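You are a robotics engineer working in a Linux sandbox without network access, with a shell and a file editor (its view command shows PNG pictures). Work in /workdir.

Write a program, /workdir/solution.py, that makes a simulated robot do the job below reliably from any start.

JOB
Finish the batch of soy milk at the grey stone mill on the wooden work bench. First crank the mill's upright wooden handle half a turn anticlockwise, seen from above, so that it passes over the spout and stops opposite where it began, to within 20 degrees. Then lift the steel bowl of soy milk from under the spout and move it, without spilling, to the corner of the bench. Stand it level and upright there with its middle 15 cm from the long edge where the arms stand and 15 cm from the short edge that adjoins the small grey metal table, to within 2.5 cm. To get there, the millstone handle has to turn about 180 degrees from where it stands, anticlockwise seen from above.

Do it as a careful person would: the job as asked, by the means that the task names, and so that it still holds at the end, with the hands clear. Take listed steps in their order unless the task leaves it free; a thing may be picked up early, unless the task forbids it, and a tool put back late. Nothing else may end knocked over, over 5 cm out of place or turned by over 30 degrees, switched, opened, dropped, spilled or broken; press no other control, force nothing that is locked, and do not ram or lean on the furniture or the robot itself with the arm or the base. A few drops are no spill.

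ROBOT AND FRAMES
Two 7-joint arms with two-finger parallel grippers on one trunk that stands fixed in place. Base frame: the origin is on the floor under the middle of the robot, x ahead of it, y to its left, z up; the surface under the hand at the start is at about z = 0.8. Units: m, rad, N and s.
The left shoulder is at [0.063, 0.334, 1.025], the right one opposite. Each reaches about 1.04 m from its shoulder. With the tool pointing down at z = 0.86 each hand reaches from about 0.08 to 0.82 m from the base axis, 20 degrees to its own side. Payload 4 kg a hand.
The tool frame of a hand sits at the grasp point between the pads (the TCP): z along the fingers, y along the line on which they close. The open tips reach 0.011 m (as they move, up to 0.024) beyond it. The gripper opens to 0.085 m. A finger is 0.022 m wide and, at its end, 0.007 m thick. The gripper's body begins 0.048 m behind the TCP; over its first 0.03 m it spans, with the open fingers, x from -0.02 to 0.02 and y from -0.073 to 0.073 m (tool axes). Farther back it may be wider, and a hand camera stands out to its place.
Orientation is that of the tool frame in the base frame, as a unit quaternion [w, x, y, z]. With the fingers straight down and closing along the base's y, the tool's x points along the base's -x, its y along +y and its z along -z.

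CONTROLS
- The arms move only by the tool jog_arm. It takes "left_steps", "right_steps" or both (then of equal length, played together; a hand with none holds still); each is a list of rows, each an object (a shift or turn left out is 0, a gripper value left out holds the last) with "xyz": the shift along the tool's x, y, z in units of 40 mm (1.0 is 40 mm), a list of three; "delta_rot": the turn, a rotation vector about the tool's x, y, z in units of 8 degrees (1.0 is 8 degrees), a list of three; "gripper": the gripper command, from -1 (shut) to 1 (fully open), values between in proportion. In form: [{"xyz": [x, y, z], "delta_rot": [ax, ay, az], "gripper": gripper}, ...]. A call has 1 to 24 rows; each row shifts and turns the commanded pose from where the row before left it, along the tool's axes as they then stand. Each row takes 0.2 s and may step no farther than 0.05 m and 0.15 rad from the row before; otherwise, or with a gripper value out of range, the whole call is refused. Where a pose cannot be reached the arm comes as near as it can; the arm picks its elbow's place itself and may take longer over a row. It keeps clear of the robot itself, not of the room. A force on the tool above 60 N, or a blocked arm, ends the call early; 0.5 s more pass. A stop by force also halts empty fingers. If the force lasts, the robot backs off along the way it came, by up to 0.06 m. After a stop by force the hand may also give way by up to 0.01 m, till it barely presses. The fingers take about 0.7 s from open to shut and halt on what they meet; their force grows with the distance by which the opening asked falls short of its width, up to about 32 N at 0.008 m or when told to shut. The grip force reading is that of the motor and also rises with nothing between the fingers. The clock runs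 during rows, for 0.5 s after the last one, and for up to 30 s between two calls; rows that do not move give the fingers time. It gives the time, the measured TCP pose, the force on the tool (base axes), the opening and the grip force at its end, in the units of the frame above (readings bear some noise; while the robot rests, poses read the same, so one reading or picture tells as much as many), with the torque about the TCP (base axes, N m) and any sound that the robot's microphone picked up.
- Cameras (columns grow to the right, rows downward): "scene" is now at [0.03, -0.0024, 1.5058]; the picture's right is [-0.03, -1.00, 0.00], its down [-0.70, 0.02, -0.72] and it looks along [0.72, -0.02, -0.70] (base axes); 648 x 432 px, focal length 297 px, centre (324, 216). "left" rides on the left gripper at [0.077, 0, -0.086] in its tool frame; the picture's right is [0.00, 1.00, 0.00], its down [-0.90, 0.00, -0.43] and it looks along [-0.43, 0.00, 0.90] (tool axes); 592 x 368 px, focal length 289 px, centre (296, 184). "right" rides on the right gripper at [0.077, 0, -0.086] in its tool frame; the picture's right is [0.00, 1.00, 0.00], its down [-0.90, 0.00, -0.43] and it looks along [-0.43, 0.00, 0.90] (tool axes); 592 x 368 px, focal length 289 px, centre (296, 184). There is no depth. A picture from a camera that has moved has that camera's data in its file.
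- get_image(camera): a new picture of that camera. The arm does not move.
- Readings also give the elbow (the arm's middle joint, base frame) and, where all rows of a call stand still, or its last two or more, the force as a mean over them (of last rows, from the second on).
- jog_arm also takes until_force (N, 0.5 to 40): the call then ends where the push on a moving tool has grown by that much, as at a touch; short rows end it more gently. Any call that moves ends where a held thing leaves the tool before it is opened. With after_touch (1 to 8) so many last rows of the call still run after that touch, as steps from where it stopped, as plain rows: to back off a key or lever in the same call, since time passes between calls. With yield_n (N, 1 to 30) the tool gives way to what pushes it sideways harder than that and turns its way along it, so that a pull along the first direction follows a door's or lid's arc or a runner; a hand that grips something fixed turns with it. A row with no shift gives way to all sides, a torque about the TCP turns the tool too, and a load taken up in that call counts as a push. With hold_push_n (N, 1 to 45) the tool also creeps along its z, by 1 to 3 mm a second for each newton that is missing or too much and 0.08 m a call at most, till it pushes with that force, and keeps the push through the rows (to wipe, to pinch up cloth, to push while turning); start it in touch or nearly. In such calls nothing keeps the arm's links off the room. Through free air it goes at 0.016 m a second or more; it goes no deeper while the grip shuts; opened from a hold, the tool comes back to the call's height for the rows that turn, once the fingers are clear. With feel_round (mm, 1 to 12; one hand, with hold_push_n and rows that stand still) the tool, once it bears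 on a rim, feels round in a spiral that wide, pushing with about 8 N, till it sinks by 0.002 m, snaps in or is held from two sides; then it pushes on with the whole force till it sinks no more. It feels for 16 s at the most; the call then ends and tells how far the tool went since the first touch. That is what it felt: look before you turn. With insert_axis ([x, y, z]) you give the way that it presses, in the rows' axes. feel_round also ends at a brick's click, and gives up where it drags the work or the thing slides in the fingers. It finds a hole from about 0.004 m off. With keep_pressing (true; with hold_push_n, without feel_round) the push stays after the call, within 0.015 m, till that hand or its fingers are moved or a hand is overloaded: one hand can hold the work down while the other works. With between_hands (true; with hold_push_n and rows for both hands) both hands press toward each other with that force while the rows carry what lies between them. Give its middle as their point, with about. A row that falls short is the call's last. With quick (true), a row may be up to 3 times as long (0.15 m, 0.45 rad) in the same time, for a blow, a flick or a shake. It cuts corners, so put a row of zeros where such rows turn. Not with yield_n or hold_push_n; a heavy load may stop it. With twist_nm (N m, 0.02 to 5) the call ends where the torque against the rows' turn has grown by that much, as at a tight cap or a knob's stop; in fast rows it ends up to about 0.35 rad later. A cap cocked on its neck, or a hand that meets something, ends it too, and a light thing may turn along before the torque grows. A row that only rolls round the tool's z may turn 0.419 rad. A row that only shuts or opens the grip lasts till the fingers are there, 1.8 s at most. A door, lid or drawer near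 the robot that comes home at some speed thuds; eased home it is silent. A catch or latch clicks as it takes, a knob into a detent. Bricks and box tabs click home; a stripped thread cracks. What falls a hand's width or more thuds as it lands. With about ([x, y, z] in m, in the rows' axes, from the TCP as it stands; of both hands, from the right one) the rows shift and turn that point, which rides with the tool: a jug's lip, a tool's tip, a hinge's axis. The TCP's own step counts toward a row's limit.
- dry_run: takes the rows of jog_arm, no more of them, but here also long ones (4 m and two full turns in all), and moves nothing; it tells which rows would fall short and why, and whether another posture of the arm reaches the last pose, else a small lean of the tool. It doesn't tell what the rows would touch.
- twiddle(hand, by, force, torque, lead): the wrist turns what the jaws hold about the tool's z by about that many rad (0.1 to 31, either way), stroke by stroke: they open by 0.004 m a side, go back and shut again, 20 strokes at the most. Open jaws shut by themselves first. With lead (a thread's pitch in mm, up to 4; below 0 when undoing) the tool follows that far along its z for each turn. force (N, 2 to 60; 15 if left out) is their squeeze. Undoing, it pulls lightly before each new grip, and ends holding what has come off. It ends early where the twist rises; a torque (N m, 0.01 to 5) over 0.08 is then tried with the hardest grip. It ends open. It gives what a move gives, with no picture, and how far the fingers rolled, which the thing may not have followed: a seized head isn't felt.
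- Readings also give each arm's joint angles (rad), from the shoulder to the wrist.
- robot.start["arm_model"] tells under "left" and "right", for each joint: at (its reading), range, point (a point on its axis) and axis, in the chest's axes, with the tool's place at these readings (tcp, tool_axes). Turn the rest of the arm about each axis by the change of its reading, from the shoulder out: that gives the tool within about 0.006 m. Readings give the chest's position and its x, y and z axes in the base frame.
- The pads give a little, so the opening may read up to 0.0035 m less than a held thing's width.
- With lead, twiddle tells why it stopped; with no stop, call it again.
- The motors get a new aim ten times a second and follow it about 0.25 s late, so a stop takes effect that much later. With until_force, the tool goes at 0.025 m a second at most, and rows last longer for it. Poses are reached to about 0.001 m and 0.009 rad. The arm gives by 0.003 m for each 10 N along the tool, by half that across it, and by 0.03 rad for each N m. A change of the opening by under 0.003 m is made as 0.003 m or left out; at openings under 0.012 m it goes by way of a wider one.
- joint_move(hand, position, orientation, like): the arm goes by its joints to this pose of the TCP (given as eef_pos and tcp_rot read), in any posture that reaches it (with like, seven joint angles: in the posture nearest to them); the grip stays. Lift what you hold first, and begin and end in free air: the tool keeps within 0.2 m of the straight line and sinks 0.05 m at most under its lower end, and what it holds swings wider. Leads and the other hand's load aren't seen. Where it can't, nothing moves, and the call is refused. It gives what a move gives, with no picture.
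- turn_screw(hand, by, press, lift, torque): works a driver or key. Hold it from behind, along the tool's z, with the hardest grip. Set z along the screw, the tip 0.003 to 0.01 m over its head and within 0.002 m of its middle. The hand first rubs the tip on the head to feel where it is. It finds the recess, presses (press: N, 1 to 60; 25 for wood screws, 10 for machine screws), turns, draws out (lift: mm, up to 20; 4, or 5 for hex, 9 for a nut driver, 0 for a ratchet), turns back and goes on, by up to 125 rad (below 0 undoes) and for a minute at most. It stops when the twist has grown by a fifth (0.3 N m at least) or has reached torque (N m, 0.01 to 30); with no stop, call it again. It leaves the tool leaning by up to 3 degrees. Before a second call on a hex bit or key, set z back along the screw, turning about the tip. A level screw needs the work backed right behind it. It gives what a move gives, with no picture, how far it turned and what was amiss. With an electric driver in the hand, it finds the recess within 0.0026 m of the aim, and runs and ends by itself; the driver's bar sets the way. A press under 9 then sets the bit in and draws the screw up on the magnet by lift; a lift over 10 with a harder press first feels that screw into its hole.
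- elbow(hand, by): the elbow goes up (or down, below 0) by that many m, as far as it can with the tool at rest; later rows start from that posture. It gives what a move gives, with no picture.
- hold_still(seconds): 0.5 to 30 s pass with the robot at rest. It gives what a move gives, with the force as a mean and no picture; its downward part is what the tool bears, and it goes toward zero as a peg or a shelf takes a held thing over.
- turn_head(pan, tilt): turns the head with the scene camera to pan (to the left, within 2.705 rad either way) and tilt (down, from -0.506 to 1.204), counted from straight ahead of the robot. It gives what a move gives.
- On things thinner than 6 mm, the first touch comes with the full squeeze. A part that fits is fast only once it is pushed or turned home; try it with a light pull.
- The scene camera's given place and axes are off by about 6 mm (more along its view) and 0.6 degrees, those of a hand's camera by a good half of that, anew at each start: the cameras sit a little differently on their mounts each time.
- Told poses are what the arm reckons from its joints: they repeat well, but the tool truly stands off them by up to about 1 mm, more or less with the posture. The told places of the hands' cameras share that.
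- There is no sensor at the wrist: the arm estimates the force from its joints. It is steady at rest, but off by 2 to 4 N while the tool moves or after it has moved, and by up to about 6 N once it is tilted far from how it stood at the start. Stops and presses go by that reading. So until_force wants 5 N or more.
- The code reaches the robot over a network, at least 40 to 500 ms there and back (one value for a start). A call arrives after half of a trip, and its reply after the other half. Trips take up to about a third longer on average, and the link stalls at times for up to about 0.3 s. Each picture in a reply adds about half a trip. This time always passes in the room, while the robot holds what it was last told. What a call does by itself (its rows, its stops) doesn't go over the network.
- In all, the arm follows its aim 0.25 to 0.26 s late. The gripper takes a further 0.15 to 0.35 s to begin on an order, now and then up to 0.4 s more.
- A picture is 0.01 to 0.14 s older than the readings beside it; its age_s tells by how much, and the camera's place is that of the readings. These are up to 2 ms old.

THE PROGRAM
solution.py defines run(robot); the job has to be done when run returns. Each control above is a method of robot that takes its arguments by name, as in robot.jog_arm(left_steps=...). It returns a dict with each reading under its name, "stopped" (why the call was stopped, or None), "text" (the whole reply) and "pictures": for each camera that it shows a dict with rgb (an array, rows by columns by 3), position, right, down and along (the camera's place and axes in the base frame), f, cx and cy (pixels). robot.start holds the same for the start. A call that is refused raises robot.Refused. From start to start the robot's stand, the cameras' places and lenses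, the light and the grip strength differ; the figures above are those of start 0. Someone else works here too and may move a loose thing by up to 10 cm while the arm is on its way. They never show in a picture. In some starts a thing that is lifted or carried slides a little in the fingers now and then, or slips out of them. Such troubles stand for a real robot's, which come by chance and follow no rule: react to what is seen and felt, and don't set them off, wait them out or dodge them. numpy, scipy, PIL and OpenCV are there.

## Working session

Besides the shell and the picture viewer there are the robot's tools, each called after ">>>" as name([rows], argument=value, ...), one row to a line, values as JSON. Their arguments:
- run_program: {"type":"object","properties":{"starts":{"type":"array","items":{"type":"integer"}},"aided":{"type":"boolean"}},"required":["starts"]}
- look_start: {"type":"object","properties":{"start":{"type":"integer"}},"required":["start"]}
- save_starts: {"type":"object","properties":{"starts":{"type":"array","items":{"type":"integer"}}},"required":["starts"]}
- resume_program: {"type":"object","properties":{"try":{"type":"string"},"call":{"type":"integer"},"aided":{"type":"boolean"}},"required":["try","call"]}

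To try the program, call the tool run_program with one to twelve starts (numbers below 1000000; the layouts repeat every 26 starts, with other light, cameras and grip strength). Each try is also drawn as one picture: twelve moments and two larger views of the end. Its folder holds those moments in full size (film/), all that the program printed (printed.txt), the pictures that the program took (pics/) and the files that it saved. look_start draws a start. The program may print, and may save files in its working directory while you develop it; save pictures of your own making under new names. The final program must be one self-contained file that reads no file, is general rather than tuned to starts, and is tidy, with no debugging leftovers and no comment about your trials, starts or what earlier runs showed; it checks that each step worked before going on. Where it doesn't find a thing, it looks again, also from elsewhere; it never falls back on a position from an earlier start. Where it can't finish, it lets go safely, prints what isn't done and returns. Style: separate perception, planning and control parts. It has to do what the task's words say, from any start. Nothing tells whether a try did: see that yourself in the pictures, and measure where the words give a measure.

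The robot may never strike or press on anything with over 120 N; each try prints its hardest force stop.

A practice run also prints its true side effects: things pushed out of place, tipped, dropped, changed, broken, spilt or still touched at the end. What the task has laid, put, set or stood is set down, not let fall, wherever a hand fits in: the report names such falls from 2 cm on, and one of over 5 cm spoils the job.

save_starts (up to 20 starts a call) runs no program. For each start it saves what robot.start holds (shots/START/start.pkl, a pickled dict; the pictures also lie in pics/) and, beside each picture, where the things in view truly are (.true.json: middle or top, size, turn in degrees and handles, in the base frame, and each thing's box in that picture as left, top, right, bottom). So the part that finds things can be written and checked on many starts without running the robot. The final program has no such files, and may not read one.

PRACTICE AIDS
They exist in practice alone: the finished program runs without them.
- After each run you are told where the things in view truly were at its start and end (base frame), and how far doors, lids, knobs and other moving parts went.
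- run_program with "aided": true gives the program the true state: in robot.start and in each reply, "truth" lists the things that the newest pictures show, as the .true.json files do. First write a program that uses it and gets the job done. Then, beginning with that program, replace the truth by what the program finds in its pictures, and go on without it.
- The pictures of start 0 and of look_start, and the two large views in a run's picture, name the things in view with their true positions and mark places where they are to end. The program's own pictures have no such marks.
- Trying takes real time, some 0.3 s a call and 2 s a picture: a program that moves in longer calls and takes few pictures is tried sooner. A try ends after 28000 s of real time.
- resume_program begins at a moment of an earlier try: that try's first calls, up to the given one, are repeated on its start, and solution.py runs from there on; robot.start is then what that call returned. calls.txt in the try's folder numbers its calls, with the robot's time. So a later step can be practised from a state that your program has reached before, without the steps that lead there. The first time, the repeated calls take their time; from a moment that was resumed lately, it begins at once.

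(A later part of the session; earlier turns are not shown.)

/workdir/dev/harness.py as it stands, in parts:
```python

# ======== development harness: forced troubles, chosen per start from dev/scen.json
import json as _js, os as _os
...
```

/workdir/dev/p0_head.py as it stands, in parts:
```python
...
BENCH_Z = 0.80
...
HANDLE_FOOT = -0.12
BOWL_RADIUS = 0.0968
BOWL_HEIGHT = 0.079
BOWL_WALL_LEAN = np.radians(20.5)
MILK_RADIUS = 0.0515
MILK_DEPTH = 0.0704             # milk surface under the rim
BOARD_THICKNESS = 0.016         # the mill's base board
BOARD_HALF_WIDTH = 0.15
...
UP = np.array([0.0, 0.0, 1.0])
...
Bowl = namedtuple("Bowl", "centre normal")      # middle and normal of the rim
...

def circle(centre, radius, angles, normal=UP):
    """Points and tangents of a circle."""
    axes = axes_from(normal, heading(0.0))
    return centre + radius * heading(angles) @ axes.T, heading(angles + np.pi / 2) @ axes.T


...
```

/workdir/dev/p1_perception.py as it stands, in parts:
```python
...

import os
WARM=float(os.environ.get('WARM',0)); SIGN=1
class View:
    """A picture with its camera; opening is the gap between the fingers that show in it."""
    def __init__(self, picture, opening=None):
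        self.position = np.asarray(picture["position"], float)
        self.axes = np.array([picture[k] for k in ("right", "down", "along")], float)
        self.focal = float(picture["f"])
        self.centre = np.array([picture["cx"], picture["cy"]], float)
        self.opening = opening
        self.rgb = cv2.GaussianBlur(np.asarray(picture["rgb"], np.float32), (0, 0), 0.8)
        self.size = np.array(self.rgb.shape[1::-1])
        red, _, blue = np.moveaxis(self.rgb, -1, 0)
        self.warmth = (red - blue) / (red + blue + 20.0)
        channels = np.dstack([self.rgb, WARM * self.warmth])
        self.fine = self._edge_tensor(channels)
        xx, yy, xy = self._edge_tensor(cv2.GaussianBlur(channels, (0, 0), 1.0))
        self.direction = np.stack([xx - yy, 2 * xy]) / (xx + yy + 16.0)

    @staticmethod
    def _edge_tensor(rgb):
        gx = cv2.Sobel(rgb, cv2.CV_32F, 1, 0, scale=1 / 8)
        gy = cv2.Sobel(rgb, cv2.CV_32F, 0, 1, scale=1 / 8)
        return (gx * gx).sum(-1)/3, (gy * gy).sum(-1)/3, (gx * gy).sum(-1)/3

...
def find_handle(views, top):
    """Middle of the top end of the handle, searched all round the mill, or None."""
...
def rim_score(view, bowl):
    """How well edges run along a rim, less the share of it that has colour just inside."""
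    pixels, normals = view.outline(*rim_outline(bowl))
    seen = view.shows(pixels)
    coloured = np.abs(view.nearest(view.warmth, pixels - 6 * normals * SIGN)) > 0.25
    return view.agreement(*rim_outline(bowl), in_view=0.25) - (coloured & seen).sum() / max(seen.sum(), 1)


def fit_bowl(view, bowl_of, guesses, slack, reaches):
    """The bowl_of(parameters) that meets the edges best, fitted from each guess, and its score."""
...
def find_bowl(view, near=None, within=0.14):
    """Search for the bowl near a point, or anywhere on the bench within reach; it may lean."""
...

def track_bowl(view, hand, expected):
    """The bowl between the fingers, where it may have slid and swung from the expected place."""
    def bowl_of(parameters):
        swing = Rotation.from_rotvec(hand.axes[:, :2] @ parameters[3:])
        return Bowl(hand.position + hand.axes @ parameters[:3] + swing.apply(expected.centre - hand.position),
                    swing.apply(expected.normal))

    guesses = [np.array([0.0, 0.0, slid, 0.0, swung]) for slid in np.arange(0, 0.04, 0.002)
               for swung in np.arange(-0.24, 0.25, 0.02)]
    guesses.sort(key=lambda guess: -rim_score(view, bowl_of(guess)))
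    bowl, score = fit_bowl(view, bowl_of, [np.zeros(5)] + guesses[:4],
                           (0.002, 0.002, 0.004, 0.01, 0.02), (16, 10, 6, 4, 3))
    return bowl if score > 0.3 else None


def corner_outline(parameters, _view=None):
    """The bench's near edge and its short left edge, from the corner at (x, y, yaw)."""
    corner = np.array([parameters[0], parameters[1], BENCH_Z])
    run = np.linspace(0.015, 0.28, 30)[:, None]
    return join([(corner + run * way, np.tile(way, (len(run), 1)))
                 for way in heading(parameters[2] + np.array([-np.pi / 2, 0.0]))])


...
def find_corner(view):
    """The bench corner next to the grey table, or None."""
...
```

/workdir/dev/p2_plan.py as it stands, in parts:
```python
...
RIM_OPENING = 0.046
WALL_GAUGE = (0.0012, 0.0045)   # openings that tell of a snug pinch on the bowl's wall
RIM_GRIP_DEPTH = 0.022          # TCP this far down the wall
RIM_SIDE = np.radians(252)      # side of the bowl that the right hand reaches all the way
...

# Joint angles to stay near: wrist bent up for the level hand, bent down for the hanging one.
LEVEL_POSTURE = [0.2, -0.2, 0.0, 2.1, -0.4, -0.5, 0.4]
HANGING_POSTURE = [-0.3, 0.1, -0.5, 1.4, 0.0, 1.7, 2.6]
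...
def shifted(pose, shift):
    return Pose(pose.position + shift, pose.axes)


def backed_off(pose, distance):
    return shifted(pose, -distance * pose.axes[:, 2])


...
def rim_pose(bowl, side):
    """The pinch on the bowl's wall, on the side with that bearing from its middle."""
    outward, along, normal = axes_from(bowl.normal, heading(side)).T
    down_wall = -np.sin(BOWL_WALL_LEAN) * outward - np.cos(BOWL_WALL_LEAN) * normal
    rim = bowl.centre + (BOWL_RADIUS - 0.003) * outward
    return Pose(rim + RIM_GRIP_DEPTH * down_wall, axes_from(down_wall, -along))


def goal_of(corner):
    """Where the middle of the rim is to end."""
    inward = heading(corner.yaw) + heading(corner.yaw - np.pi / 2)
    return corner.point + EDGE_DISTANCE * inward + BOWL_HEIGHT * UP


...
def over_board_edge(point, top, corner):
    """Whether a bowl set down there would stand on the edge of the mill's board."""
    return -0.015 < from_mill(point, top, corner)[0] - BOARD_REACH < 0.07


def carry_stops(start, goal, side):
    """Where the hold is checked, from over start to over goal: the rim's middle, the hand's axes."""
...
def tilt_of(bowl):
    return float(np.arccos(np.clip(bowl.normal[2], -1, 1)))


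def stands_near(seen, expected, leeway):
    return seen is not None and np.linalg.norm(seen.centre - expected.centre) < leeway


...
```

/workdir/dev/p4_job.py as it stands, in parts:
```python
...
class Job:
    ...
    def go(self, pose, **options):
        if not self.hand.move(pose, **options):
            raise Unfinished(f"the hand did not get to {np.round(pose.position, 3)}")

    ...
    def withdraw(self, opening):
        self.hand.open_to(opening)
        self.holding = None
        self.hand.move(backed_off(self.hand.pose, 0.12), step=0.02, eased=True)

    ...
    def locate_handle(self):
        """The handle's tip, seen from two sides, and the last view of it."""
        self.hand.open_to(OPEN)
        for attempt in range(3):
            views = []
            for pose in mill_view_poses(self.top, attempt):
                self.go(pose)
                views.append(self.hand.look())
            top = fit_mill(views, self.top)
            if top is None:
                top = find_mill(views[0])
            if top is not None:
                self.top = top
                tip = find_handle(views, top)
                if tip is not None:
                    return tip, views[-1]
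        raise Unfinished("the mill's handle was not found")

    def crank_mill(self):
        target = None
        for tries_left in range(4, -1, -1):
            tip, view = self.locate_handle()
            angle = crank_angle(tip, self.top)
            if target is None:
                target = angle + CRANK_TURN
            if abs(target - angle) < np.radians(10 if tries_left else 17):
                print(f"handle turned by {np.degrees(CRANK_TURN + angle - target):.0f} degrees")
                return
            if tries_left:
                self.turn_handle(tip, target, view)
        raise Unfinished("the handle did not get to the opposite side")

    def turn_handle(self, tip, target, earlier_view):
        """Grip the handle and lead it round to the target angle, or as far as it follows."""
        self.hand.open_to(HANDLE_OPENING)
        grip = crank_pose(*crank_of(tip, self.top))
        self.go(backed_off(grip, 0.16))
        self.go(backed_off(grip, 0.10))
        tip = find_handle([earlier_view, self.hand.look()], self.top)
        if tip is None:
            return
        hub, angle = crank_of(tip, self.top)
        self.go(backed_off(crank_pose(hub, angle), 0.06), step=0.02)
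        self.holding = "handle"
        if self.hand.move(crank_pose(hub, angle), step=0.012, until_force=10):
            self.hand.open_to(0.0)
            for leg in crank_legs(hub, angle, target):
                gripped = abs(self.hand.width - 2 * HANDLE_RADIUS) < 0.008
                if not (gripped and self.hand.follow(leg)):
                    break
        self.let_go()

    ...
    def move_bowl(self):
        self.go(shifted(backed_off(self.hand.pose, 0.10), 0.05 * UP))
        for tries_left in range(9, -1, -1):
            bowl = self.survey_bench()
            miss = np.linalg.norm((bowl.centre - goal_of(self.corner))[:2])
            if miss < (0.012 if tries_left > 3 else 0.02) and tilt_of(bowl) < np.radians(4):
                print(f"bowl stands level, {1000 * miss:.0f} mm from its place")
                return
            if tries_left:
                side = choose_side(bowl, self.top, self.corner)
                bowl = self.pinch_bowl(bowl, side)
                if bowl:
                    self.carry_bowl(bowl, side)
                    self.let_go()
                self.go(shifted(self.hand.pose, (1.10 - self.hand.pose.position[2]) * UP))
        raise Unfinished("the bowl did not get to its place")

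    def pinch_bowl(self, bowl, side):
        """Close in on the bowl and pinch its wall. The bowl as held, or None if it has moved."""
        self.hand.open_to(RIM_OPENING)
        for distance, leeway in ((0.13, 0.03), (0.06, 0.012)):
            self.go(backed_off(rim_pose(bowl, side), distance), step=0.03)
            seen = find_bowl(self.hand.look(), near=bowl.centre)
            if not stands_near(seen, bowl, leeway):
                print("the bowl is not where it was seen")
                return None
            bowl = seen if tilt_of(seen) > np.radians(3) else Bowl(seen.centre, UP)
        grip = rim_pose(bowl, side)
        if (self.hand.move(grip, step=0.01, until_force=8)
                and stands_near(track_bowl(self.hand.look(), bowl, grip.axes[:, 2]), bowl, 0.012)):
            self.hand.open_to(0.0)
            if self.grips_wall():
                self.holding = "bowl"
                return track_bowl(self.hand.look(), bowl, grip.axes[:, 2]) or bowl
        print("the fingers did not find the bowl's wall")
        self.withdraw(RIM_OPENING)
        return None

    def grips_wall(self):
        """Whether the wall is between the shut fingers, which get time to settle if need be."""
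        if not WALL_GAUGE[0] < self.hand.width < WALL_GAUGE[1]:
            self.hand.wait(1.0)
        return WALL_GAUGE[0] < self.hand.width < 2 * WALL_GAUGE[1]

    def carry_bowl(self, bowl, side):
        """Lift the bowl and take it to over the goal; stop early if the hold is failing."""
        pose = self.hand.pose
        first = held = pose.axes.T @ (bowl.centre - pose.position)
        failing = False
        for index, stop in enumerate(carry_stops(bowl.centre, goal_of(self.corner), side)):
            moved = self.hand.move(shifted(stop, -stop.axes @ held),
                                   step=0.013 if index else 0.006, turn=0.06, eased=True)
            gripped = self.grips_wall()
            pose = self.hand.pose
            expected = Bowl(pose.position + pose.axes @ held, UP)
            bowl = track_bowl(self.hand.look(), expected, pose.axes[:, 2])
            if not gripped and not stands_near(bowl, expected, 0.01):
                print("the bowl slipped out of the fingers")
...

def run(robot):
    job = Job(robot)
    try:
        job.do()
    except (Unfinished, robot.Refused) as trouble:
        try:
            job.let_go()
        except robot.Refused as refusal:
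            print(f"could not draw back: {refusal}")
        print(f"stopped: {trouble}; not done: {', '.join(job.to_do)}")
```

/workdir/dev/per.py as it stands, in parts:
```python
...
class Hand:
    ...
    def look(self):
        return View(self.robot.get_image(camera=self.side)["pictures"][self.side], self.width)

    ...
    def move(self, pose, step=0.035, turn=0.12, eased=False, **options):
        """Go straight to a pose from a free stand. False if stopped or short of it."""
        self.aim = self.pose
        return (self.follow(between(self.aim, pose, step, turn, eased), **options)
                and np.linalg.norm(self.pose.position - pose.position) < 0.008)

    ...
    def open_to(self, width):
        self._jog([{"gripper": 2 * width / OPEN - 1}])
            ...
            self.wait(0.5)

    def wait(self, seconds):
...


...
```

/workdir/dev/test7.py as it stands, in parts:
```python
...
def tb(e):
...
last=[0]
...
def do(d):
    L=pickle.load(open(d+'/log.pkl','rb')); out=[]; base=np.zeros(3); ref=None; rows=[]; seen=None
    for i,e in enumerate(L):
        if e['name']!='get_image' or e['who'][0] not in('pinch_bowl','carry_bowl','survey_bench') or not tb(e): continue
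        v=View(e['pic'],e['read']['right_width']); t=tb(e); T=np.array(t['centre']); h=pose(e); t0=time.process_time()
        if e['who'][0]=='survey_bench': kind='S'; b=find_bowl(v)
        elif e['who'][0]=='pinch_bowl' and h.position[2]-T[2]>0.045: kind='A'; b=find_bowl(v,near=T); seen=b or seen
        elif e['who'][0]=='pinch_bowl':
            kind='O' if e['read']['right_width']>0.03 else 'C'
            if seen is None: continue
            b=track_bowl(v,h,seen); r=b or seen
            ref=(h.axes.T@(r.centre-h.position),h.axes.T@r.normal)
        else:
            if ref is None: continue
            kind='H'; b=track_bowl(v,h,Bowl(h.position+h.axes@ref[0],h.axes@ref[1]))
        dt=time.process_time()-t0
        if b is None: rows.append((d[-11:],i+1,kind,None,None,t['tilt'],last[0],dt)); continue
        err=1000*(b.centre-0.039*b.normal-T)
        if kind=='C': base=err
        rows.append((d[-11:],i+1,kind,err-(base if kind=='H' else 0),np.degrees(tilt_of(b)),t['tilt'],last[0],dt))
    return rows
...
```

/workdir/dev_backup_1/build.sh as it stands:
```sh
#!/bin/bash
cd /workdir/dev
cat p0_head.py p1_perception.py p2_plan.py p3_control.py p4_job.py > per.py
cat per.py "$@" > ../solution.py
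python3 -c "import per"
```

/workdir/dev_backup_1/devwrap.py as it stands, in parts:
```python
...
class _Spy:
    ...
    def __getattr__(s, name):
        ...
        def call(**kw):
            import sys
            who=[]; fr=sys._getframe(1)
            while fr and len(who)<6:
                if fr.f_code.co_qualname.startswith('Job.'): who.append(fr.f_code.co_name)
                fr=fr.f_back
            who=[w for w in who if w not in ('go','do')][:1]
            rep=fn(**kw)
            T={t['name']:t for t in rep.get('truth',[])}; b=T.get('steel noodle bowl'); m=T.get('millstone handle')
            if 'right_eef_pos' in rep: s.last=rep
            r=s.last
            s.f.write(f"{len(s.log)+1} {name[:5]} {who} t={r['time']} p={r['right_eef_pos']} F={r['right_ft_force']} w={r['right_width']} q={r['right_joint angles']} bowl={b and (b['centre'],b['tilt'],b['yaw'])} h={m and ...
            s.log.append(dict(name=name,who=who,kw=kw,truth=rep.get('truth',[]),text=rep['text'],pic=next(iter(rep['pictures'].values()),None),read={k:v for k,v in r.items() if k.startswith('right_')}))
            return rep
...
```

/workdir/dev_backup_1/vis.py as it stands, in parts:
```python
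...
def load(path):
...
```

```bash
cd /workdir/dev && sed -i 's/^BOWL_RADIUS = 0.0968/BOWL_RADIUS = 0.0977/' p0_head.py && ./build.sh && (WARM=300 OMP_NUM_THREADS=1 python3 test7.py '009_*' '010_*' '011_*' | cut -c1-170; cd ..; WARM=300 python3 dev/test6.py 'runs/010_*' 'runs/009_*' | grep -v held)
```

```text
S 75 missed 0 err mean [-0.  2. -3.] sd [3. 3. 4.] max [12.  8. 11.] tilt err 0.8 max 1.6 score min/5%/med 0.84 0.87 0.92 cpu 0.9
A 92 missed 0 err mean [-0.  3. -2.] sd [3. 2. 5.] max [ 7.  7. 12.] tilt err 0.9 max 1.7 score min/5%/med 0.60 0.85 0.90 cpu 0.6
    010_start25 32 [  2.   2. -12.] 1.4 0 0.86
O 38 missed 0 err mean [-2.  3. -0.] sd [3. 2. 5.] max [ 9.  7. 12.] tilt err 1.2 max 2.3 score min/5%/med 0.74 0.77 0.86 cpu 0.4
C 34 missed 0 err mean [ 2.  6. -3.] sd [4. 4. 6.] max [10. 10. 17.] tilt err 1.6 max 3.4 score min/5%/med 0.48 0.52 0.64 cpu 0.4
    009_start12 38 [ 10.   6. -13.] 2.9 0 0.69
    009_start14 38 [ 5.  7. -5.] 3.4 0 0.64
    010_start25 38 [  6.  10. -17.] 4.2 1 0.72
H 118 missed 1 err mean [ 1.  1. -0.] sd [2. 2. 1.] max [ 9. 13.  5.] tilt err 1.8 max 4.3 score min/5%/med -0.27 0.55 0.67 cpu 0.3
    009_start12 40 [ 1.  2. -2.] 4.1 1 0.74
    009_start12 42 [ 2.  3. -2.] 4.3 1 0.73
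    009_start12 44 [ 1.  2. -0.] 3.1 0 0.72
    009_start12 46 [ 1.  2. -1.] 3.5 0 0.73
    009_start12 48 [ 2.  3. -2.] 4.0 0 0.74
    009_start14 40 [ 1.  2. -1.] 4.2 1 0.71
    009_start14 42 [-1.  1.  0.] 3.1 0 0.66
    009_start14 44 [-1.  0.  0.] 3.2 0 0.68
    009_start14 46 [ 1.  1. -1.] 3.9 0 0.69
    009_start14 48 [ 1.  2. -1.] 3.7 0 0.67
    010_start15 40 [ 2.  1. -2.] 3.2 0 0.66
    010_start15 42 [ 1.  2. -1.] 3.0 0 0.64
    010_start15 48 [ 2.  3. -3.] 3.1 0 0.75
    010_start19 42 [ 4.  4. -5.] 4.1 1 0.83
start12   5.6   1.5  -6.2 |   4.5   0.7  -3.7 |  11.0   0.7  -6.3 |   5.0   1.0  -4.4 |   0.4   0.3  -1.0 |
start14  -3.1   1.2  -4.3 |   0.2   2.2  -2.7 |   3.1   1.6  -3.4 |  -0.1   1.8  -2.3 |  -1.3  -1.1   0.5 |
start15   1.9   0.4  -2.8 |   3.0   0.2  -1.0 |   6.5  -0.0  -2.0 |   3.0   0.2  -0.9 |  -0.4  -0.4  -0.2 |
start16  -5.8  -3.8   1.0 |   3.1  -2.2   1.1 |  -5.8  -3.5   3.5 |   0.5  -4.1   1.8 |  -3.3  -2.4   0.9 |
start17  -0.8  -3.1  -1.4 |   0.5  -2.5  -0.3 |   3.0  -2.7  -1.3 |   0.6  -2.5  -0.6 |  -0.5  -0.5  -0.1 |
start18  -5.9  -3.7   4.1 |  -0.7  -2.3   4.6 |  -0.9  -2.0   4.6 |  -0.4  -2.0   4.5 |  -1.9  -2.0   0.3 |
start19   3.1  -1.9  -2.6 |   3.3  -1.7  -1.8 |   7.1  -1.4  -3.6 |   3.9  -1.3  -2.5 |  -0.1  -0.3  -0.6 |
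start20  -0.1   3.1  -1.0 |   0.7   3.5   1.1 |   3.9   2.7  -0.8 |   0.3   3.0   0.5 |  -0.3  -0.1   1.5 |
start21  -2.3  -1.3   0.9 |  -1.5  -0.6   2.1 |   3.3  -1.1   1.7 |  -1.7  -0.9   3.0 |  -0.3  -0.2   1.5 |
start22  -5.1   1.5   1.8 |  -2.5   3.2   2.5 |  -6.4   2.3   3.1 |  -4.0   2.2   2.4 |  -1.0  -0.4   1.4 |
start23   1.4  -1.5  -0.1 |   2.4  -1.4   1.5 |   7.3  -1.1   0.0 |   3.2  -0.8   1.3 |  -0.4  -0.7  -0.4 |
start24   0.1   2.6   3.1 |  -1.1   1.6   5.4 |   1.9   1.1   3.2 |  -1.4   1.3   4.4 |   0.5   0.6  -0.4 |
start25   6.9   4.3  -3.2 |   2.8   4.0  -0.8 |  12.6   3.6  -4.3 |   2.7   3.9  -1.2 |   1.6   1.6  -0.5 |
start26  -4.7  -2.0  -0.9 |   0.2  -0.3   0.1 |   1.2  -0.8   0.0 |  -0.5  -0.8   0.5 |  -1.8  -1.6   1.8 |
[-0.6 -0.2 -0.8  1.1  0.3  0.6  3.4 -0.  -0.4  0.8  0.1  0.5 -0.6 -0.5
  0.3]
[4.  2.5 2.8 2.  2.2 2.5 5.3 2.  3.2 2.4 2.2 2.5 1.2 1.  0.9]
```

```bash
cd /workdir/dev && python3 - <<'E'
def sub(path, old, new):
    s=open(path).read(); assert s.count(old)==1,(path,old,s.count(old)); open(path,'w').write(s.replace(old,new))
sub('p0_head.py','BOWL_RADIUS = 0.0977','BOWL_RADIUS = 0.0972')
sub('p0_head.py','''MILK_RADIUS = 0.0515
MILK_DEPTH = 0.0704             # milk surface under the rim
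''','')
sub('p1_perception.py','''import os
WARM=float(os.environ.get('WARM',0)); SIGN=1
''','')
sub('p1_perception.py','WARM * self.warmth','300 * self.warmth')
sub('p1_perception.py',' * SIGN','')
sub('p1_perception.py','''    def _edge_tensor(rgb):
        gx = cv2.Sobel(rgb, cv2.CV_32F, 1, 0, scale=1 / 8)
        gy = cv2.Sobel(rgb, cv2.CV_32F, 0, 1, scale=1 / 8)
        return (gx * gx).sum(-1)/3, (gy * gy).sum(-1)/3, (gx * gy).sum(-1)/3''','''    def _edge_tensor(channels):
        gx = cv2.Sobel(channels, cv2.CV_32F, 1, 0, scale=1 / 8)
        gy = cv2.Sobel(channels, cv2.CV_32F, 0, 1, scale=1 / 8)
        return [product.sum(-1) / 3 for product in (gx * gx, gy * gy, gx * gy)]''')
sub('p0_head.py','''def circle(centre''','''def in_hand(bowl, hand):
    """The bowl in the axes of a hand's pose."""
    return Bowl(hand.axes.T @ (bowl.centre - hand.position), hand.axes.T @ bowl.normal)


def in_base(bowl, hand):
    """The reverse of in_hand."""
    return Bowl(hand.position + hand.axes @ bowl.centre, hand.axes @ bowl.normal)


def circle(centre''')
s=open('p1_perception.py').read()
a=s.index('def track_bowl('); b=s.index('def corner_outline')
s=s[:a]+'''def track_bowl(view, hand, expected):
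    """The bowl between the fingers, or None. It may have slid along them and swung round the pinch."""
    held = in_hand(expected, hand)

    def bowl_of(parameters):
        swing = Rotation.from_rotvec([parameters[3], parameters[4], 0.0])
        return in_base(Bowl(parameters[:3] + swing.apply(held.centre), swing.apply(held.normal)), hand)

    guesses = sorted((np.array([0.0, 0.0, slid, 0.0, swung]) for slid in np.arange(0, 0.04, 0.002)
                      for swung in np.arange(-0.24, 0.25, 0.02)),
                     key=lambda guess: -rim_score(view, bowl_of(guess)))
    bowl, score = fit_bowl(view, bowl_of, [np.zeros(5)] + guesses[:4],
                           (0.002, 0.002, 0.004, 0.01, 0.02), (16, 10, 6, 4, 3))
    return bowl if score > 0.3 else None


'''+s[b:]
open('p1_perception.py','w').write(s)

s=open('p4_job.py').read()
a=s.index('    def pinch_bowl('); b=s.index('def run(robot)')
s=s[:a]+'''    def pinch_bowl(self, bowl, side):
        """Close in on the bowl and pinch its wall. The bowl as gripped, or None if that failed."""
        self.hand.open_to(RIM_OPENING)
        for distance, leeway in ((0.13, 0.03), (0.06, 0.012)):
            self.go(backed_off(rim_pose(bowl, side), distance), step=0.03)
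            seen = find_bowl(self.hand.look(), near=bowl.centre)
            if not stands_near(seen, bowl, leeway):
                print("the bowl is not where it was seen")
                return None
            bowl = seen if tilt_of(seen) > np.radians(4) else Bowl(seen.centre, UP)
        if (self.hand.move(rim_pose(bowl, side), step=0.01, until_force=8)
                and stands_near(self.see_between_fingers(bowl), bowl, 0.012)):
            self.hand.open_to(0.0)
            if EMPTY_WIDTH < self.settled_width() < 2 * SNUG_WIDTH:
                self.holding = "bowl"
                return bowl
        print("the fingers did not find the bowl's wall")
        self.withdraw(RIM_OPENING)
        return None

    def see_between_fingers(self, expected):
        return track_bowl(self.hand.look(), self.hand.pose, expected)

    def settled_width(self):
        """The opening of the shut fingers; unless they are snug on the wall, they squeeze anew."""
        if not EMPTY_WIDTH < self.hand.width < SNUG_WIDTH:
            self.hand.wait(0.5)
            self.hand.open_to(0.0)
        return self.hand.width

    def carry_bowl(self, bowl, side):
        """Lift the bowl and take it to over the goal; stop early if the hold is failing."""
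        planned = in_hand(bowl, self.hand.pose)
        first_seen = in_hand(self.see_between_fingers(bowl) or bowl, self.hand.pose)
        slid = 0.0
        for index, stop in enumerate(carry_stops(bowl.centre, goal_of(self.corner), side)):
            pose = backed_off(shifted(stop, -stop.axes @ planned.centre), slid)
            moved = self.hand.move(pose, step=0.013 if index else 0.006, turn=0.06, eased=True)
            if self.settled_width() < EMPTY_WIDTH:
                print("the bowl slipped out of the fingers")
                self.withdraw(RIM_OPENING)
                return
            seen = self.see_between_fingers(in_base(first_seen, self.hand.pose))
            if seen:
                shift = in_hand(seen, self.hand.pose).centre - first_seen.centre
                slid = max(shift[2], 0.0)
                failing = np.linalg.norm(shift) > 0.015 or tilt_of(seen) > np.radians(8)
            else:
                failing = index > 0
            if not moved or (failing and not over_board_edge(stop.position, self.top, self.corner)):
                print("the hold on the bowl is not sure; setting it down")
                return

    def lower_to_touch(self):
        """Lower the held bowl until it bears; a stop counts once a second try gets no deeper."""
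        lowest = BENCH_Z + BOWL_HEIGHT - RIM_GRIP_DEPTH - 0.02
        for _ in range(4):
            start = self.hand.pose
            if self.hand.move(at_height(start, lowest), step=0.004, until_force=5):
                return
            if start.position[2] - self.hand.pose.position[2] < 0.003:
                return


'''+s[b:]
open('p4_job.py','w').write(s)
sub('p4_job.py','self.go(shifted(self.hand.pose, (1.10 - self.hand.pose.position[2]) * UP))','self.go(at_height(self.hand.pose, CLEAR_HEIGHT))')
sub('p4_job.py','''"""The handle's tip, seen from two sides, and the last view of it."""''','''"""The handle's tip, and the views from two sides that show it."""''')
sub('p4_job.py','return tip, views[-1]','return tip, views')
sub('p4_job.py','tip, view = self.locate_handle()','tip, views = self.locate_handle()')
sub('p4_job.py','self.turn_handle(tip, target, view)','self.turn_handle(tip, target, views)')
sub('p4_job.py','def turn_handle(self, tip, target, earlier_view):','def turn_handle(self, tip, target, views):')
sub('p4_job.py','find_handle([earlier_view, self.hand.look()], self.top)','find_handle(views + [self.hand.look()], self.top)')
sub('p2_plan.py','''WALL_GAUGE = (0.0012, 0.0045)   # openings that tell of a snug pinch on the bowl's wall
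''','''EMPTY_WIDTH = 0.0012            # shut fingers that read less hold nothing
SNUG_WIDTH = 0.0045             # and up to this they lie flat on the bowl's wall
''')
sub('p2_plan.py','''
# Joint angles to stay near''','''CLEAR_HEIGHT = 1.10             # the hanging hand passes over the spout and all small things

# Joint angles to stay near''')
sub('p2_plan.py','''def backed_off(''','''def at_height(pose, z):
    return shifted(pose, (z - pose.position[2]) * UP)


def backed_off(''')
import json
json.dump({
"0":{"carry_bowl":[[0,2,0.014,2]]},
"1":{"carry_bowl":[[2,3,0.02,3]]},
"2":{"carry_bowl":[[2,6,0.046,8]]},
"3":{"carry_bowl":[[1,3,0.012,1],[2,3,0.012,1],[3,3,0.012,1]]},
"4":{"carry_bowl":[[3,1,0.046,8]]},
"5":{"shift":[-0.07,-0.06]},
"6":{"shift":[0.0,0.10]},
"8":{"shift":[0.03,-0.02]},
"9":{"carry_bowl":[[2,4,0.06,8]]},
"10":{"carry_bowl":[[4,2,0.03,5]]},
},open('scen.json','w'))
E
./build.sh devwrap.py harness.py; cat > test9.py <<'E'
from test7 import *
# best false score with the true bowl left out of the search
_bp=per.best_places
def do(d):
    L=pickle.load(open(d+'/log.pkl','rb')); out=[]
    for e in [e for e in L if e['name']=='get_image' and e['who'][0]=='survey_bench'][:2]:
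        T=np.array(tb(e)['centre'])
        per.best_places=lambda v,p,*a:_bp(v,p[np.linalg.norm((p-T)[:,:2],axis=1)>0.15],*a)
        v=View(e['pic'],0.085); find_bowl(v); c=find_corner(v); py=[t for t in L[2]['truth'] if t['name']=='steel noodle bowl'][0]['centre'][1]
        out.append((round(float(last[0]),2),*(1000*(goal_of(c)[:2]-[0.405,py+0.06])).round(0),round(np.degrees(c.yaw),1)))
    return out
R=np.array(sum(Pool(2).map(do,sorted(glob.glob('/workdir/runs/01[01]_*'))),[]))
np.set_printoptions(precision=2); print(R.mean(0),R.std(0),R.min(0),R.max(0))
E
OMP_NUM_THREADS=1 python3 test9.py
```

```text
[ 0.26 -6.28  1.1   0.05] [0.2  2.67 4.91 0.21] [  0.  -11.   -9.   -0.2] [ 0.47  2.   12.    0.5 ]
```

>>> run_program(starts=[0,1,2,3,4,5,6,8,9,10], aided=true)

```text
start 0: the program ran to its end; ended at 65 s after 34 calls; force stops 0; side effects: none; picture: runs/012_start0/film.png
truly, at the start (base frame, m): millstone handle middle [0.925, -0.205, 1.044], turned to 180.0 degrees (shut 0.0, open 360.0); steel noodle bowl middle [0.68, -0.21, 0.856], turned 90.0 degrees; hand vacuum power button middle [0.406, 0.1, 0.897], slid to -0.0 (shut 0.0, open 0.002); hand vacuum middle [0.486, 0.1, 0.821], turned -180.0 degrees
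truly, at the end (base frame, m): millstone handle middle [0.925, -0.205, 1.044], turned to 180.0 degrees (shut 0.0, open 360.0); steel noodle bowl middle [0.401, -0.155, 0.84], turned 90.0 degrees; hand vacuum power button middle [0.406, 0.1, 0.897], slid to -0.0 (shut 0.0, open 0.002)
truly, parts that move: millstone handle turns from 0 (shut) to 360 (open) degrees: 180 at the start, 180 to 180 on the way, 180 at the end; hand vacuum power button slides from 0 (shut) to 2 (open) mm: -0 at the start, -0 to -0 on the way, -0 at the end
scenario {'carry_bowl': [[0, 2, 0.014, 2]]}
bowl stands level, 3 mm from its place

start 1: the program ran to its end; ended at 129 s after 67 calls; force stops 0; side effects: none; picture: runs/012_start1/film.png
truly, at the start (base frame, m): millstone handle middle [0.925, -0.305, 1.044], turned to 180.0 degrees (shut 0.0, open 360.0); steel noodle bowl middle [0.68, -0.31, 0.856], turned 90.0 degrees; hand vacuum power button middle [0.406, 0.0, 0.897], slid to -0.0 (shut 0.0, open 0.002); hand vacuum middle [0.486, 0.0, 0.821], turned -180.0 degrees
truly, at the end (base frame, m): millstone handle middle [0.925, -0.305, 1.044], turned to 180.0 degrees (shut 0.0, open 360.0); steel noodle bowl middle [0.404, -0.258, 0.84], turned 102.0 degrees; hand vacuum power button middle [0.406, 0.0, 0.897], slid to -0.0 (shut 0.0, open 0.002)
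truly, parts that move: millstone handle turns from 0 (shut) to 360 (open) degrees: 180 at the start, 180 to 180 on the way, 180 at the end; hand vacuum power button slides from 0 (shut) to 2 (open) mm: -0 at the start, -0 to -0 on the way, -0 at the end
scenario {'carry_bowl': [[2, 3, 0.02, 3]]}
the hold on the bowl is not sure; setting it down
bowl stands level, 6 mm from its place

start 2: the program ran to its end; ended at 104 s after 55 calls; force stops 0; side effects: none; picture: runs/012_start2/film.png
truly, at the start (base frame, m): millstone handle middle [0.925, -0.255, 1.044], turned to 180.0 degrees (shut 0.0, open 360.0); steel noodle bowl middle [0.68, -0.26, 0.856], turned 90.0 degrees; hand vacuum power button middle [0.406, 0.05, 0.897], slid to -0.0 (shut 0.0, open 0.002); hand vacuum middle [0.486, 0.05, 0.821], turned -180.0 degrees
truly, at the end (base frame, m): millstone handle middle [0.925, -0.255, 1.044], turned to 180.0 degrees (shut 0.0, open 360.0); steel noodle bowl middle [0.396, -0.198, 0.84], turned 90.0 degrees; hand vacuum power button middle [0.406, 0.05, 0.897], slid to -0.0 (shut 0.0, open 0.002)
truly, parts that move: millstone handle turns from 0 (shut) to 360 (open) degrees: 180 at the start, 180 to 180 on the way, 180 at the end; hand vacuum power button slides from 0 (shut) to 2 (open) mm: -0 at the start, -0 to -0 on the way, -0 at the end
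scenario {'carry_bowl': [[2, 6, 0.046, 8]]}
the hold on the bowl is not sure; setting it down
bowl stands level, 4 mm from its place

start 3: the program ran to its end; ended at 116 s after 73 calls; force stops 0; side effects: none; picture: runs/012_start3/film.png
truly, at the start (base frame, m): millstone handle middle [0.925, -0.205, 1.044], turned to 180.0 degrees (shut 0.0, open 360.0); steel noodle bowl middle [0.68, -0.21, 0.856], turned 90.0 degrees; hand vacuum power button middle [0.406, 0.1, 0.897], slid to -0.0 (shut 0.0, open 0.002)
truly, at the end (base frame, m): millstone handle middle [0.925, -0.205, 1.044], turned to 180.0 degrees (shut 0.0, open 360.0); steel noodle bowl middle [0.397, -0.15, 0.84], turned 90.0 degrees; hand vacuum power button middle [0.406, 0.1, 0.897], slid to -0.0 (shut 0.0, open 0.002)
truly, parts that move: millstone handle turns from 0 (shut) to 360 (open) degrees: 180 at the start, 180 to 180 on the way, 180 at the end; hand vacuum power button slides from 0 (shut) to 2 (open) mm: -0 at the start, -0 to -0 on the way, -0 at the end
scenario {'carry_bowl': [[1, 3, 0.012, 1], [2, 3, 0.012, 1], [3, 3, 0.012, 1]]}
the hold on the bowl is not sure; setting it down
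the hold on the bowl is not sure; setting it down
bowl stands level, 3 mm from its place

start 4: the program ran to its end; ended at 113 s after 54 calls; force stops 0; side effects: none; picture: runs/012_start4/film.png
truly, at the start (base frame, m): millstone handle middle [0.925, -0.305, 1.044], turned to 180.0 degrees (shut 0.0, open 360.0); steel noodle bowl middle [0.68, -0.31, 0.856], turned 90.0 degrees; hand vacuum power button middle [0.406, 0.0, 0.897], slid to -0.0 (shut 0.0, open 0.002)
truly, at the end (base frame, m): millstone handle middle [0.925, -0.305, 1.044], turned to 180.0 degrees (shut 0.0, open 360.0); steel noodle bowl middle [0.4, -0.244, 0.84], turned 90.0 degrees; hand vacuum power button middle [0.406, 0.0, 0.897], slid to -0.0 (shut 0.0, open 0.002)
truly, parts that move: millstone handle turns from 0 (shut) to 360 (open) degrees: 180 at the start, 180 to 180 on the way, 180 at the end; hand vacuum power button slides from 0 (shut) to 2 (open) mm: -0 at the start, -0 to -0 on the way, -0 at the end
scenario {'carry_bowl': [[3, 1, 0.046, 8]]}
the bowl slipped out of the fingers
bowl stands level, 0 mm from its place

start 5: the program ran to its end; ended at 132 s after 62 calls; force stops 0; side effects: none; picture: runs/012_start5/film.png
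truly, at the start (base frame, m): millstone handle middle [0.925, -0.255, 1.044], turned to 180.0 degrees (shut 0.0, open 360.0); steel noodle bowl middle [0.68, -0.26, 0.856], turned 90.0 degrees; hand vacuum power button middle [0.406, 0.05, 0.897], slid to -0.0 (shut 0.0, open 0.002); hand vacuum middle [0.486, 0.05, 0.821], turned -180.0 degrees
truly, at the end (base frame, m): millstone handle middle [0.925, -0.255, 1.044], turned to 180.0 degrees (shut 0.0, open 360.0); steel noodle bowl middle [0.4, -0.202, 0.84], turned 162.0 degrees; hand vacuum power button middle [0.406, 0.05, 0.897], slid to -0.0 (shut 0.0, open 0.002)
truly, parts that move: millstone handle turns from 0 (shut) to 360 (open) degrees: 180 at the start, 180 to 180 on the way, 180 at the end; hand vacuum power button slides from 0 (shut) to 2 (open) mm: -0 at the start, -0 to -0 on the way, -0 at the end
scenario {'shift': [-0.07, -0.06]}
the bowl is not where it was seen
the hold on the bowl is not sure; setting it down
bowl stands level, 4 mm from its place

start 6: the program ran to its end; ended at 136 s after 63 calls; force stops 0; side effects: none; picture: runs/012_start6/film.png
truly, at the start (base frame, m): millstone handle middle [0.925, -0.205, 1.044], turned to 180.0 degrees (shut 0.0, open 360.0); steel noodle bowl middle [0.68, -0.21, 0.856], turned 90.0 degrees; hand vacuum power button middle [0.406, 0.1, 0.897], slid to -0.0 (shut 0.0, open 0.002); hand vacuum middle [0.486, 0.1, 0.821], turned -180.0 degrees
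truly, at the end (base frame, m): millstone handle middle [0.925, -0.205, 1.044], turned to 180.0 degrees (shut 0.0, open 360.0); steel noodle bowl middle [0.402, -0.149, 0.84], turned 162.0 degrees; hand vacuum power button middle [0.406, 0.1, 0.897], slid to -0.0 (shut 0.0, open 0.002)
truly, parts that move: millstone handle turns from 0 (shut) to 360 (open) degrees: 180 at the start, 180 to 180 on the way, 180 at the end; hand vacuum power button slides from 0 (shut) to 2 (open) mm: -0 at the start, -0 to -0 on the way, -0 at the end; can crusher lever turns from 0 (shut) to 100 (open) degrees: -0 at the start, -0 to -0 on the way, -0 at the end
scenario {'shift': [0.0, 0.1]}
the bowl is not where it was seen
bowl stands level, 2 mm from its place

start 8: the program ran to its end; ended at 135 s after 65 calls; force stops 0; side effects: none; picture: runs/012_start8/film.png
truly, at the start (base frame, m): millstone handle middle [0.925, -0.255, 1.044], turned to 180.0 degrees (shut 0.0, open 360.0); steel noodle bowl middle [0.68, -0.26, 0.856], turned 90.0 degrees; hand vacuum power button middle [0.406, 0.05, 0.897], slid to -0.0 (shut 0.0, open 0.002); hand vacuum middle [0.486, 0.05, 0.821], turned -180.0 degrees
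truly, at the end (base frame, m): millstone handle middle [0.925, -0.255, 1.044], turned to 180.0 degrees (shut 0.0, open 360.0); steel noodle bowl middle [0.401, -0.206, 0.84], turned 162.0 degrees; hand vacuum power button middle [0.406, 0.05, 0.897], slid to -0.0 (shut 0.0, open 0.002)
truly, parts that move: millstone handle turns from 0 (shut) to 360 (open) degrees: 180 at the start, 180 to 180 on the way, 180 at the end; hand vacuum power button slides from 0 (shut) to 2 (open) mm: -0 at the start, -0 to -0 on the way, -0 at the end; tofu press lever turns from 0 (shut) to 85 (open) degrees: -0 at the start, -0 to -0 on the way, -0 at the end; can crusher lever turns from 0 (shut) to 100 (open) degrees: -0 at the start, -0 to -0 on the way, -0 at the end
scenario {'shift': [0.03, -0.02]}
the bowl is not where it was seen
bowl stands level, 3 mm from its place

start 9: the program ran to its end; ended at 106 s after 57 calls; force stops 0; side effects: none; picture: runs/012_start9/film.png
truly, at the start (base frame, m): millstone handle middle [0.925, -0.205, 1.044], turned to 180.0 degrees (shut 0.0, open 360.0); steel noodle bowl middle [0.68, -0.21, 0.856], turned 90.0 degrees; hand vacuum power button middle [0.406, 0.1, 0.897], slid to -0.0 (shut 0.0, open 0.002)
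truly, at the end (base frame, m): millstone handle middle [0.925, -0.205, 1.044], turned to 180.0 degrees (shut 0.0, open 360.0); steel noodle bowl middle [0.396, -0.154, 0.84], turned 90.0 degrees; hand vacuum power button middle [0.406, 0.1, 0.897], slid to -0.0 (shut 0.0, open 0.002)
truly, parts that move: millstone handle turns from 0 (shut) to 360 (open) degrees: 180 at the start, 180 to 180 on the way, 180 at the end; hand vacuum power button slides from 0 (shut) to 2 (open) mm: -0 at the start, -0 to -0 on the way, -0 at the end
scenario {'carry_bowl': [[2, 4, 0.06, 8]]}
the hold on the bowl is not sure; setting it down
bowl stands level, 8 mm from its place

start 10: the program ran to its end; ended at 99 s after 52 calls; force stops 0; side effects: none; picture: runs/012_start10/film.png
truly, at the start (base frame, m): millstone handle middle [0.925, -0.305, 1.044], turned to 180.0 degrees (shut 0.0, open 360.0); steel noodle bowl middle [0.68, -0.31, 0.856], turned 90.0 degrees; hand vacuum power button middle [0.406, 0.0, 0.897], slid to -0.0 (shut 0.0, open 0.002); hand vacuum middle [0.486, 0.0, 0.821], turned -180.0 degrees
truly, at the end (base frame, m): millstone handle middle [0.925, -0.305, 1.044], turned to 180.0 degrees (shut 0.0, open 360.0); steel noodle bowl middle [0.405, -0.241, 0.84], turned 126.0 degrees; hand vacuum power button middle [0.406, 0.0, 0.897], slid to -0.0 (shut 0.0, open 0.002)
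truly, parts that move: millstone handle turns from 0 (shut) to 360 (open) degrees: 180 at the start, 180 to 180 on the way, 180 at the end; hand vacuum power button slides from 0 (shut) to 2 (open) mm: -0 at the start, -0 to -0 on the way, -0 at the end
scenario {'carry_bowl': [[4, 2, 0.03, 5]]}
the hold on the bowl is not sure; setting it down
bowl stands level, 9 mm from its place
```

```bash
cd /workdir && sed 's/h=[0-9.]*//' runs/012_start5/log.txt | sed -n '43,56p' | cut -c1-230; cat > dev/test10.py <<'E'
from test7 import *
def nudges(L):
    first={};out={}
    for e in L:
        for t in e['truth']:
            if t['name'] in('steel noodle bowl','millstone handle','bean millstone'): continue
            c=np.array(t['centre']); known=first.setdefault(t['name'],[])
            d=[np.linalg.norm(c-k) for k in known]
            if not d or min(d)>0.04: known.append(c)
            elif min(d)>0.0015: out[t['name']]=max(out.get(t['name'],0),round(min(d),4))
    return out
def do(d):
    L=pickle.load(open(d+'/log.pkl','rb')); out=[]
    n=nudges(L)
    if n: print(d,n)
    S=[e for e in L if e['name']=='get_image' and e['who'][0]=='survey_bench']
    py=[t for t in L[2]['truth'] if t['name']=='steel noodle bowl'][0]['centre'][1]; G=np.array([0.405,py+0.06])
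    for e in (S[0],S[-1]):
        T=np.array(tb(e)['centre'])[:2]; v=View(e['pic'],0.085); b=find_bowl(v); g=goal_of(find_corner(v))[:2]
        out+=[*(g-G),*((g-b.centre[:2])-(G-T))]
    i=[i for i,e in enumerate(L) if e['name']=='get_image' and e['who'][0]=='carry_bowl']
    sh=np.array(tb(L[i[0]])['centre'])[:2]-[0.68,py]
    return np.r_[out,sh]*1000
if __name__=='__main__':
  R=np.array(Pool(2).map(do,sorted(glob.glob('/workdir/runs/01[02]_*')+glob.glob('/workdir/runs/009_*'))))
  np.set_printoptions(precision=1); print('goal err, D err | at end | closing shift'); print(R.mean(0),R.std(0),abs(R).max(0),sep='\n'); t=R[:,2:4]+R[:,8:]; print('relative total',t.mean(0),t.std(0))
E
cd dev; OMP_NUM_THREADS=1 python3 test10.py
```

```text
43 jog_a ['pinch_bowl'] t=105.9 p=[0.53, -0.323, 0.8689] F=[-0.8, 0.0, 0.3] w=0.0027 q=[-0.169, 0.436, -0.243, 2.066, 0.374, 0.311, 1.199] bowl=([0.613, -0.317, 0.856], 0, 90.0)   
44 get_i ['see_between_fingers'] t=105.9 p=[0.53, -0.323, 0.8689] F=[-0.8, 0.0, 0.3] w=0.0027 q=[-0.169, 0.436, -0.243, 2.066, 0.374, 0.311, 1.199] bowl=([0.613, -0.317, 0.856], 0, 90.0)   
45 jog_a ['carry_bowl'] t=108.3 p=[0.5297, -0.3232, 0.8938] F=[0.0, 0.4, -3.6] w=0.0027 q=[-0.22, 0.391, -0.304, 2.03, 0.332, 0.4, 1.241] bowl=([0.613, -0.318, 0.88], 0, 90.0)   
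46 get_i ['see_between_fingers'] t=108.3 p=[0.5297, -0.3232, 0.8938] F=[0.0, 0.4, -3.6] w=0.0027 q=[-0.22, 0.391, -0.304, 2.03, 0.332, 0.4, 1.241] bowl=([0.613, -0.318, 0.88], 0, 90.0)   
47 jog_a ['carry_bowl'] t=111.2 p=[0.4805, -0.3204, 0.8965] F=[-1.3, 0.5, -3.6] w=0.0027 q=[-0.557, 0.351, -0.609, 2.152, 0.264, 0.365, 1.663] bowl=([0.56, -0.289, 0.879], 1, 108.0)   
48 get_i ['see_between_fingers'] t=111.2 p=[0.4805, -0.3204, 0.8965] F=[-1.3, 0.5, -3.6] w=0.0027 q=[-0.557, 0.351, -0.609, 2.152, 0.264, 0.365, 1.663] bowl=([0.561, -0.289, 0.876], 1, 108.0)   
49 jog_a ['carry_bowl'] t=114.0 p=[0.4399, -0.3159, 0.9009] F=[-0.3, 0.5, -2.5] w=0.0027 q=[-0.925, 0.389, -0.949, 2.203, 0.208, 0.424, 2.075] bowl=([0.507, -0.261, 0.879], 1, 125.0)   
50 get_i ['see_between_fingers'] t=114.0 p=[0.4399, -0.3159, 0.9009] F=[-0.3, 0.5, -2.5] w=0.0027 q=[-0.925, 0.389, -0.949, 2.203, 0.208, 0.424, 2.075] bowl=([0.507, -0.261, 0.879], 1, 125.0)   
51 jog_a ['carry_bowl'] t=116.9 p=[0.4079, -0.3048, 0.8925] F=[-0.3, 0.3, -3.0] w=0.0027 q=[-1.063, 0.48, -1.114, 2.229, 0.278, 0.492, 2.323] bowl=([0.455, -0.232, 0.87], 1, 143.0)   
52 get_i ['see_between_fingers'] t=116.9 p=[0.4079, -0.3048, 0.8925] F=[-0.3, 0.3, -3.0] w=0.0027 q=[-1.063, 0.48, -1.114, 2.229, 0.278, 0.492, 2.323] bowl=([0.455, -0.232, 0.87], 1, 143.0)   
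53 jog_a ['carry_bowl'] t=119.7 p=[0.3781, -0.2894, 0.8957] F=[0.7, 1.0, -3.5] w=0.0027 q=[-1.124, 0.565, -1.255, 2.213, 0.342, 0.632, 2.525] bowl=([0.4, -0.204, 0.868], 2, 162.0)   
54 get_i ['see_between_fingers'] t=119.7 p=[0.3781, -0.2894, 0.8957] F=[0.7, 1.0, -3.5] w=0.0027 q=[-1.124, 0.565, -1.255, 2.213, 0.342, 0.632, 2.525] bowl=([0.4, -0.204, 0.867], 2, 162.0)   
55 jog_a ['lower_to_touch'] t=122.6 p=[0.3784, -0.2894, 0.87] F=[-1.1, 1.9, -0.5] w=0.0027 q=[-1.051, 0.604, -1.159, 2.25, 0.405, 0.545, 2.494] bowl=([0.4, -0.203, 0.84], 0, 162.0)  STOP stopped in row 9 (right hand): the force on
56 jog_a ['lower_to_touch'] t=123.7 p=[0.3784, -0.2898, 0.8702] F=[0.4, 0.6, -3.0] w=0.0027 q=[-1.051, 0.602, -1.159, 2.25, 0.405, 0.545, 2.492] bowl=([0.4, -0.203, 0.84], 0, 162.0)  STOP stopped in row 2 (right hand): the force omultiprocessing.pool.RemoteTraceback: 
"""
Traceback (most recent call last):
  File "/workdir/dev/test10.py", line 22, in do
    sh=np.array(tb(L[i[0]])['centre'])[:2]-[0.68,py]
                     ~^^^
IndexError: list index out of range
"""

The above exception was the direct cause of the following exception:

Traceback (most recent call last):
  File "/workdir/dev/test10.py", line 25, in <module>
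    R=np.array(Pool(2).map(do,sorted(glob.glob('/workdir/runs/01[02]_*')+glob.glob('/workdir/runs/009_*'))))
               ~~~~~~~~~~~^^^^^^^^^^^^^^^^^^^^^^^^^^^^^^^^^^^^^^^^^^^^^^^^^^^^^^^^^^^^^^^^^^^^^^^^^^^^^^^^^
IndexError: list index out of range
```

```bash
cd /workdir/dev && sed -i "s/if w not in ('go','do')/if w not in ('go','do','see_between_fingers','settled_width')/" devwrap.py && sed -i "s/i=\[i for i,e in enumerate(L) if e\['name'\]=='get_image' and e\['who'\]\[0\]=='carry_bowl'\]/i=[i for i,e in enumerate(L) if e['who'][0]=='carry_bowl' and e['name']=='jog_arm']/; s/sh=np.array(tb(L\[i\[0\]\])\['centre'\])\[:2\]-\[0.68,py\]/sh=np.array(tb(L[i[0]-1])['centre'])[:2]-[0.68,py] if i and abs(tb(L[i[0]-1])['centre'][1]-py)<.015 else np.zeros(2)/" test10.py && OMP_NUM_THREADS=1 python3 test10.py
```

```text
/workdir/runs/012_start5 {'soybean measuring cup': np.float64(0.0282)}multiprocessing.pool.RemoteTraceback: 
"""
Traceback (most recent call last):
  File "/workdir/dev/test10.py", line 21, in do
    i=[i for i,e in enumerate(L) if e['who'][0]=='carry_bowl' and e['name']=='jog_arm']
                                    ~~~~~~~~^^^
IndexError: list index out of range
"""

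The above exception was the direct cause of the following exception:

Traceback (most recent call last):
  File "/workdir/dev/test10.py", line 25, in <module>
    R=np.array(Pool(2).map(do,sorted(glob.glob('/workdir/runs/01[02]_*')+glob.glob('/workdir/runs/009_*'))))
               ~~~~~~~~~~~^^^^^^^^^^^^^^^^^^^^^^^^^^^^^^^^^^^^^^^^^^^^^^^^^^^^^^^^^^^^^^^^^^^^^^^^^^^^^^^^^
IndexError: list index out of range
```

```bash
cd /workdir/dev && python3 - <<'E'
import pickle
L=pickle.load(open('/workdir/runs/012_start5/log.pkl','rb'))
last=None
for i,e in enumerate(L):
    c=[t['centre'] for t in e['truth'] if t['name']=='soybean measuring cup']
    if c and c!=last: print(i+1,e['name'],e['who'],c,e['read']['right_eef_pos']); last=c
print([(i+1,e['who']) for i,e in enumerate(L) if not e['who']])
E
sed -i "s/if e\['who'\]\[0\]=='carry_bowl' and/if e['who']==['carry_bowl'] and/" test10.py && OMP_NUM_THREADS=1 python3 test10.py
```

```text
2 joint_move ['locate_mill'] [[0.585, -0.48, 0.85]] [0.5603, -0.2801, 1.2398]
16 jog_arm [] [[0.583, -0.482, 0.85]] [0.5898, -0.4015, 0.8884]
17 jog_arm ['lower_to_touch'] [[0.583, -0.483, 0.85]] [0.5893, -0.4019, 0.8876]
18 jog_arm ['withdraw'] [[0.577, -0.507, 0.85]] [0.5896, -0.4021, 0.888]
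[(15, []), (16, []), (20, []), (24, [])]
/workdir/runs/012_start5 {'soybean measuring cup': np.float64(0.0282)}
goal err, D err | at end | closing shift
[-5.4  0.6 -4.1 -0.6 -5.5  0.4 -4.9  0.  -0.  -0.6]
[3.2 5.3 0.6 3.5 3.3 3.6 0.4 2.2 0.6 1.6]
[10.7 11.9  5.3  8.3 10.8  8.3  5.8  6.   1.   4. ]
relative total [-4.2 -1.3] [0.7 4.5]
```

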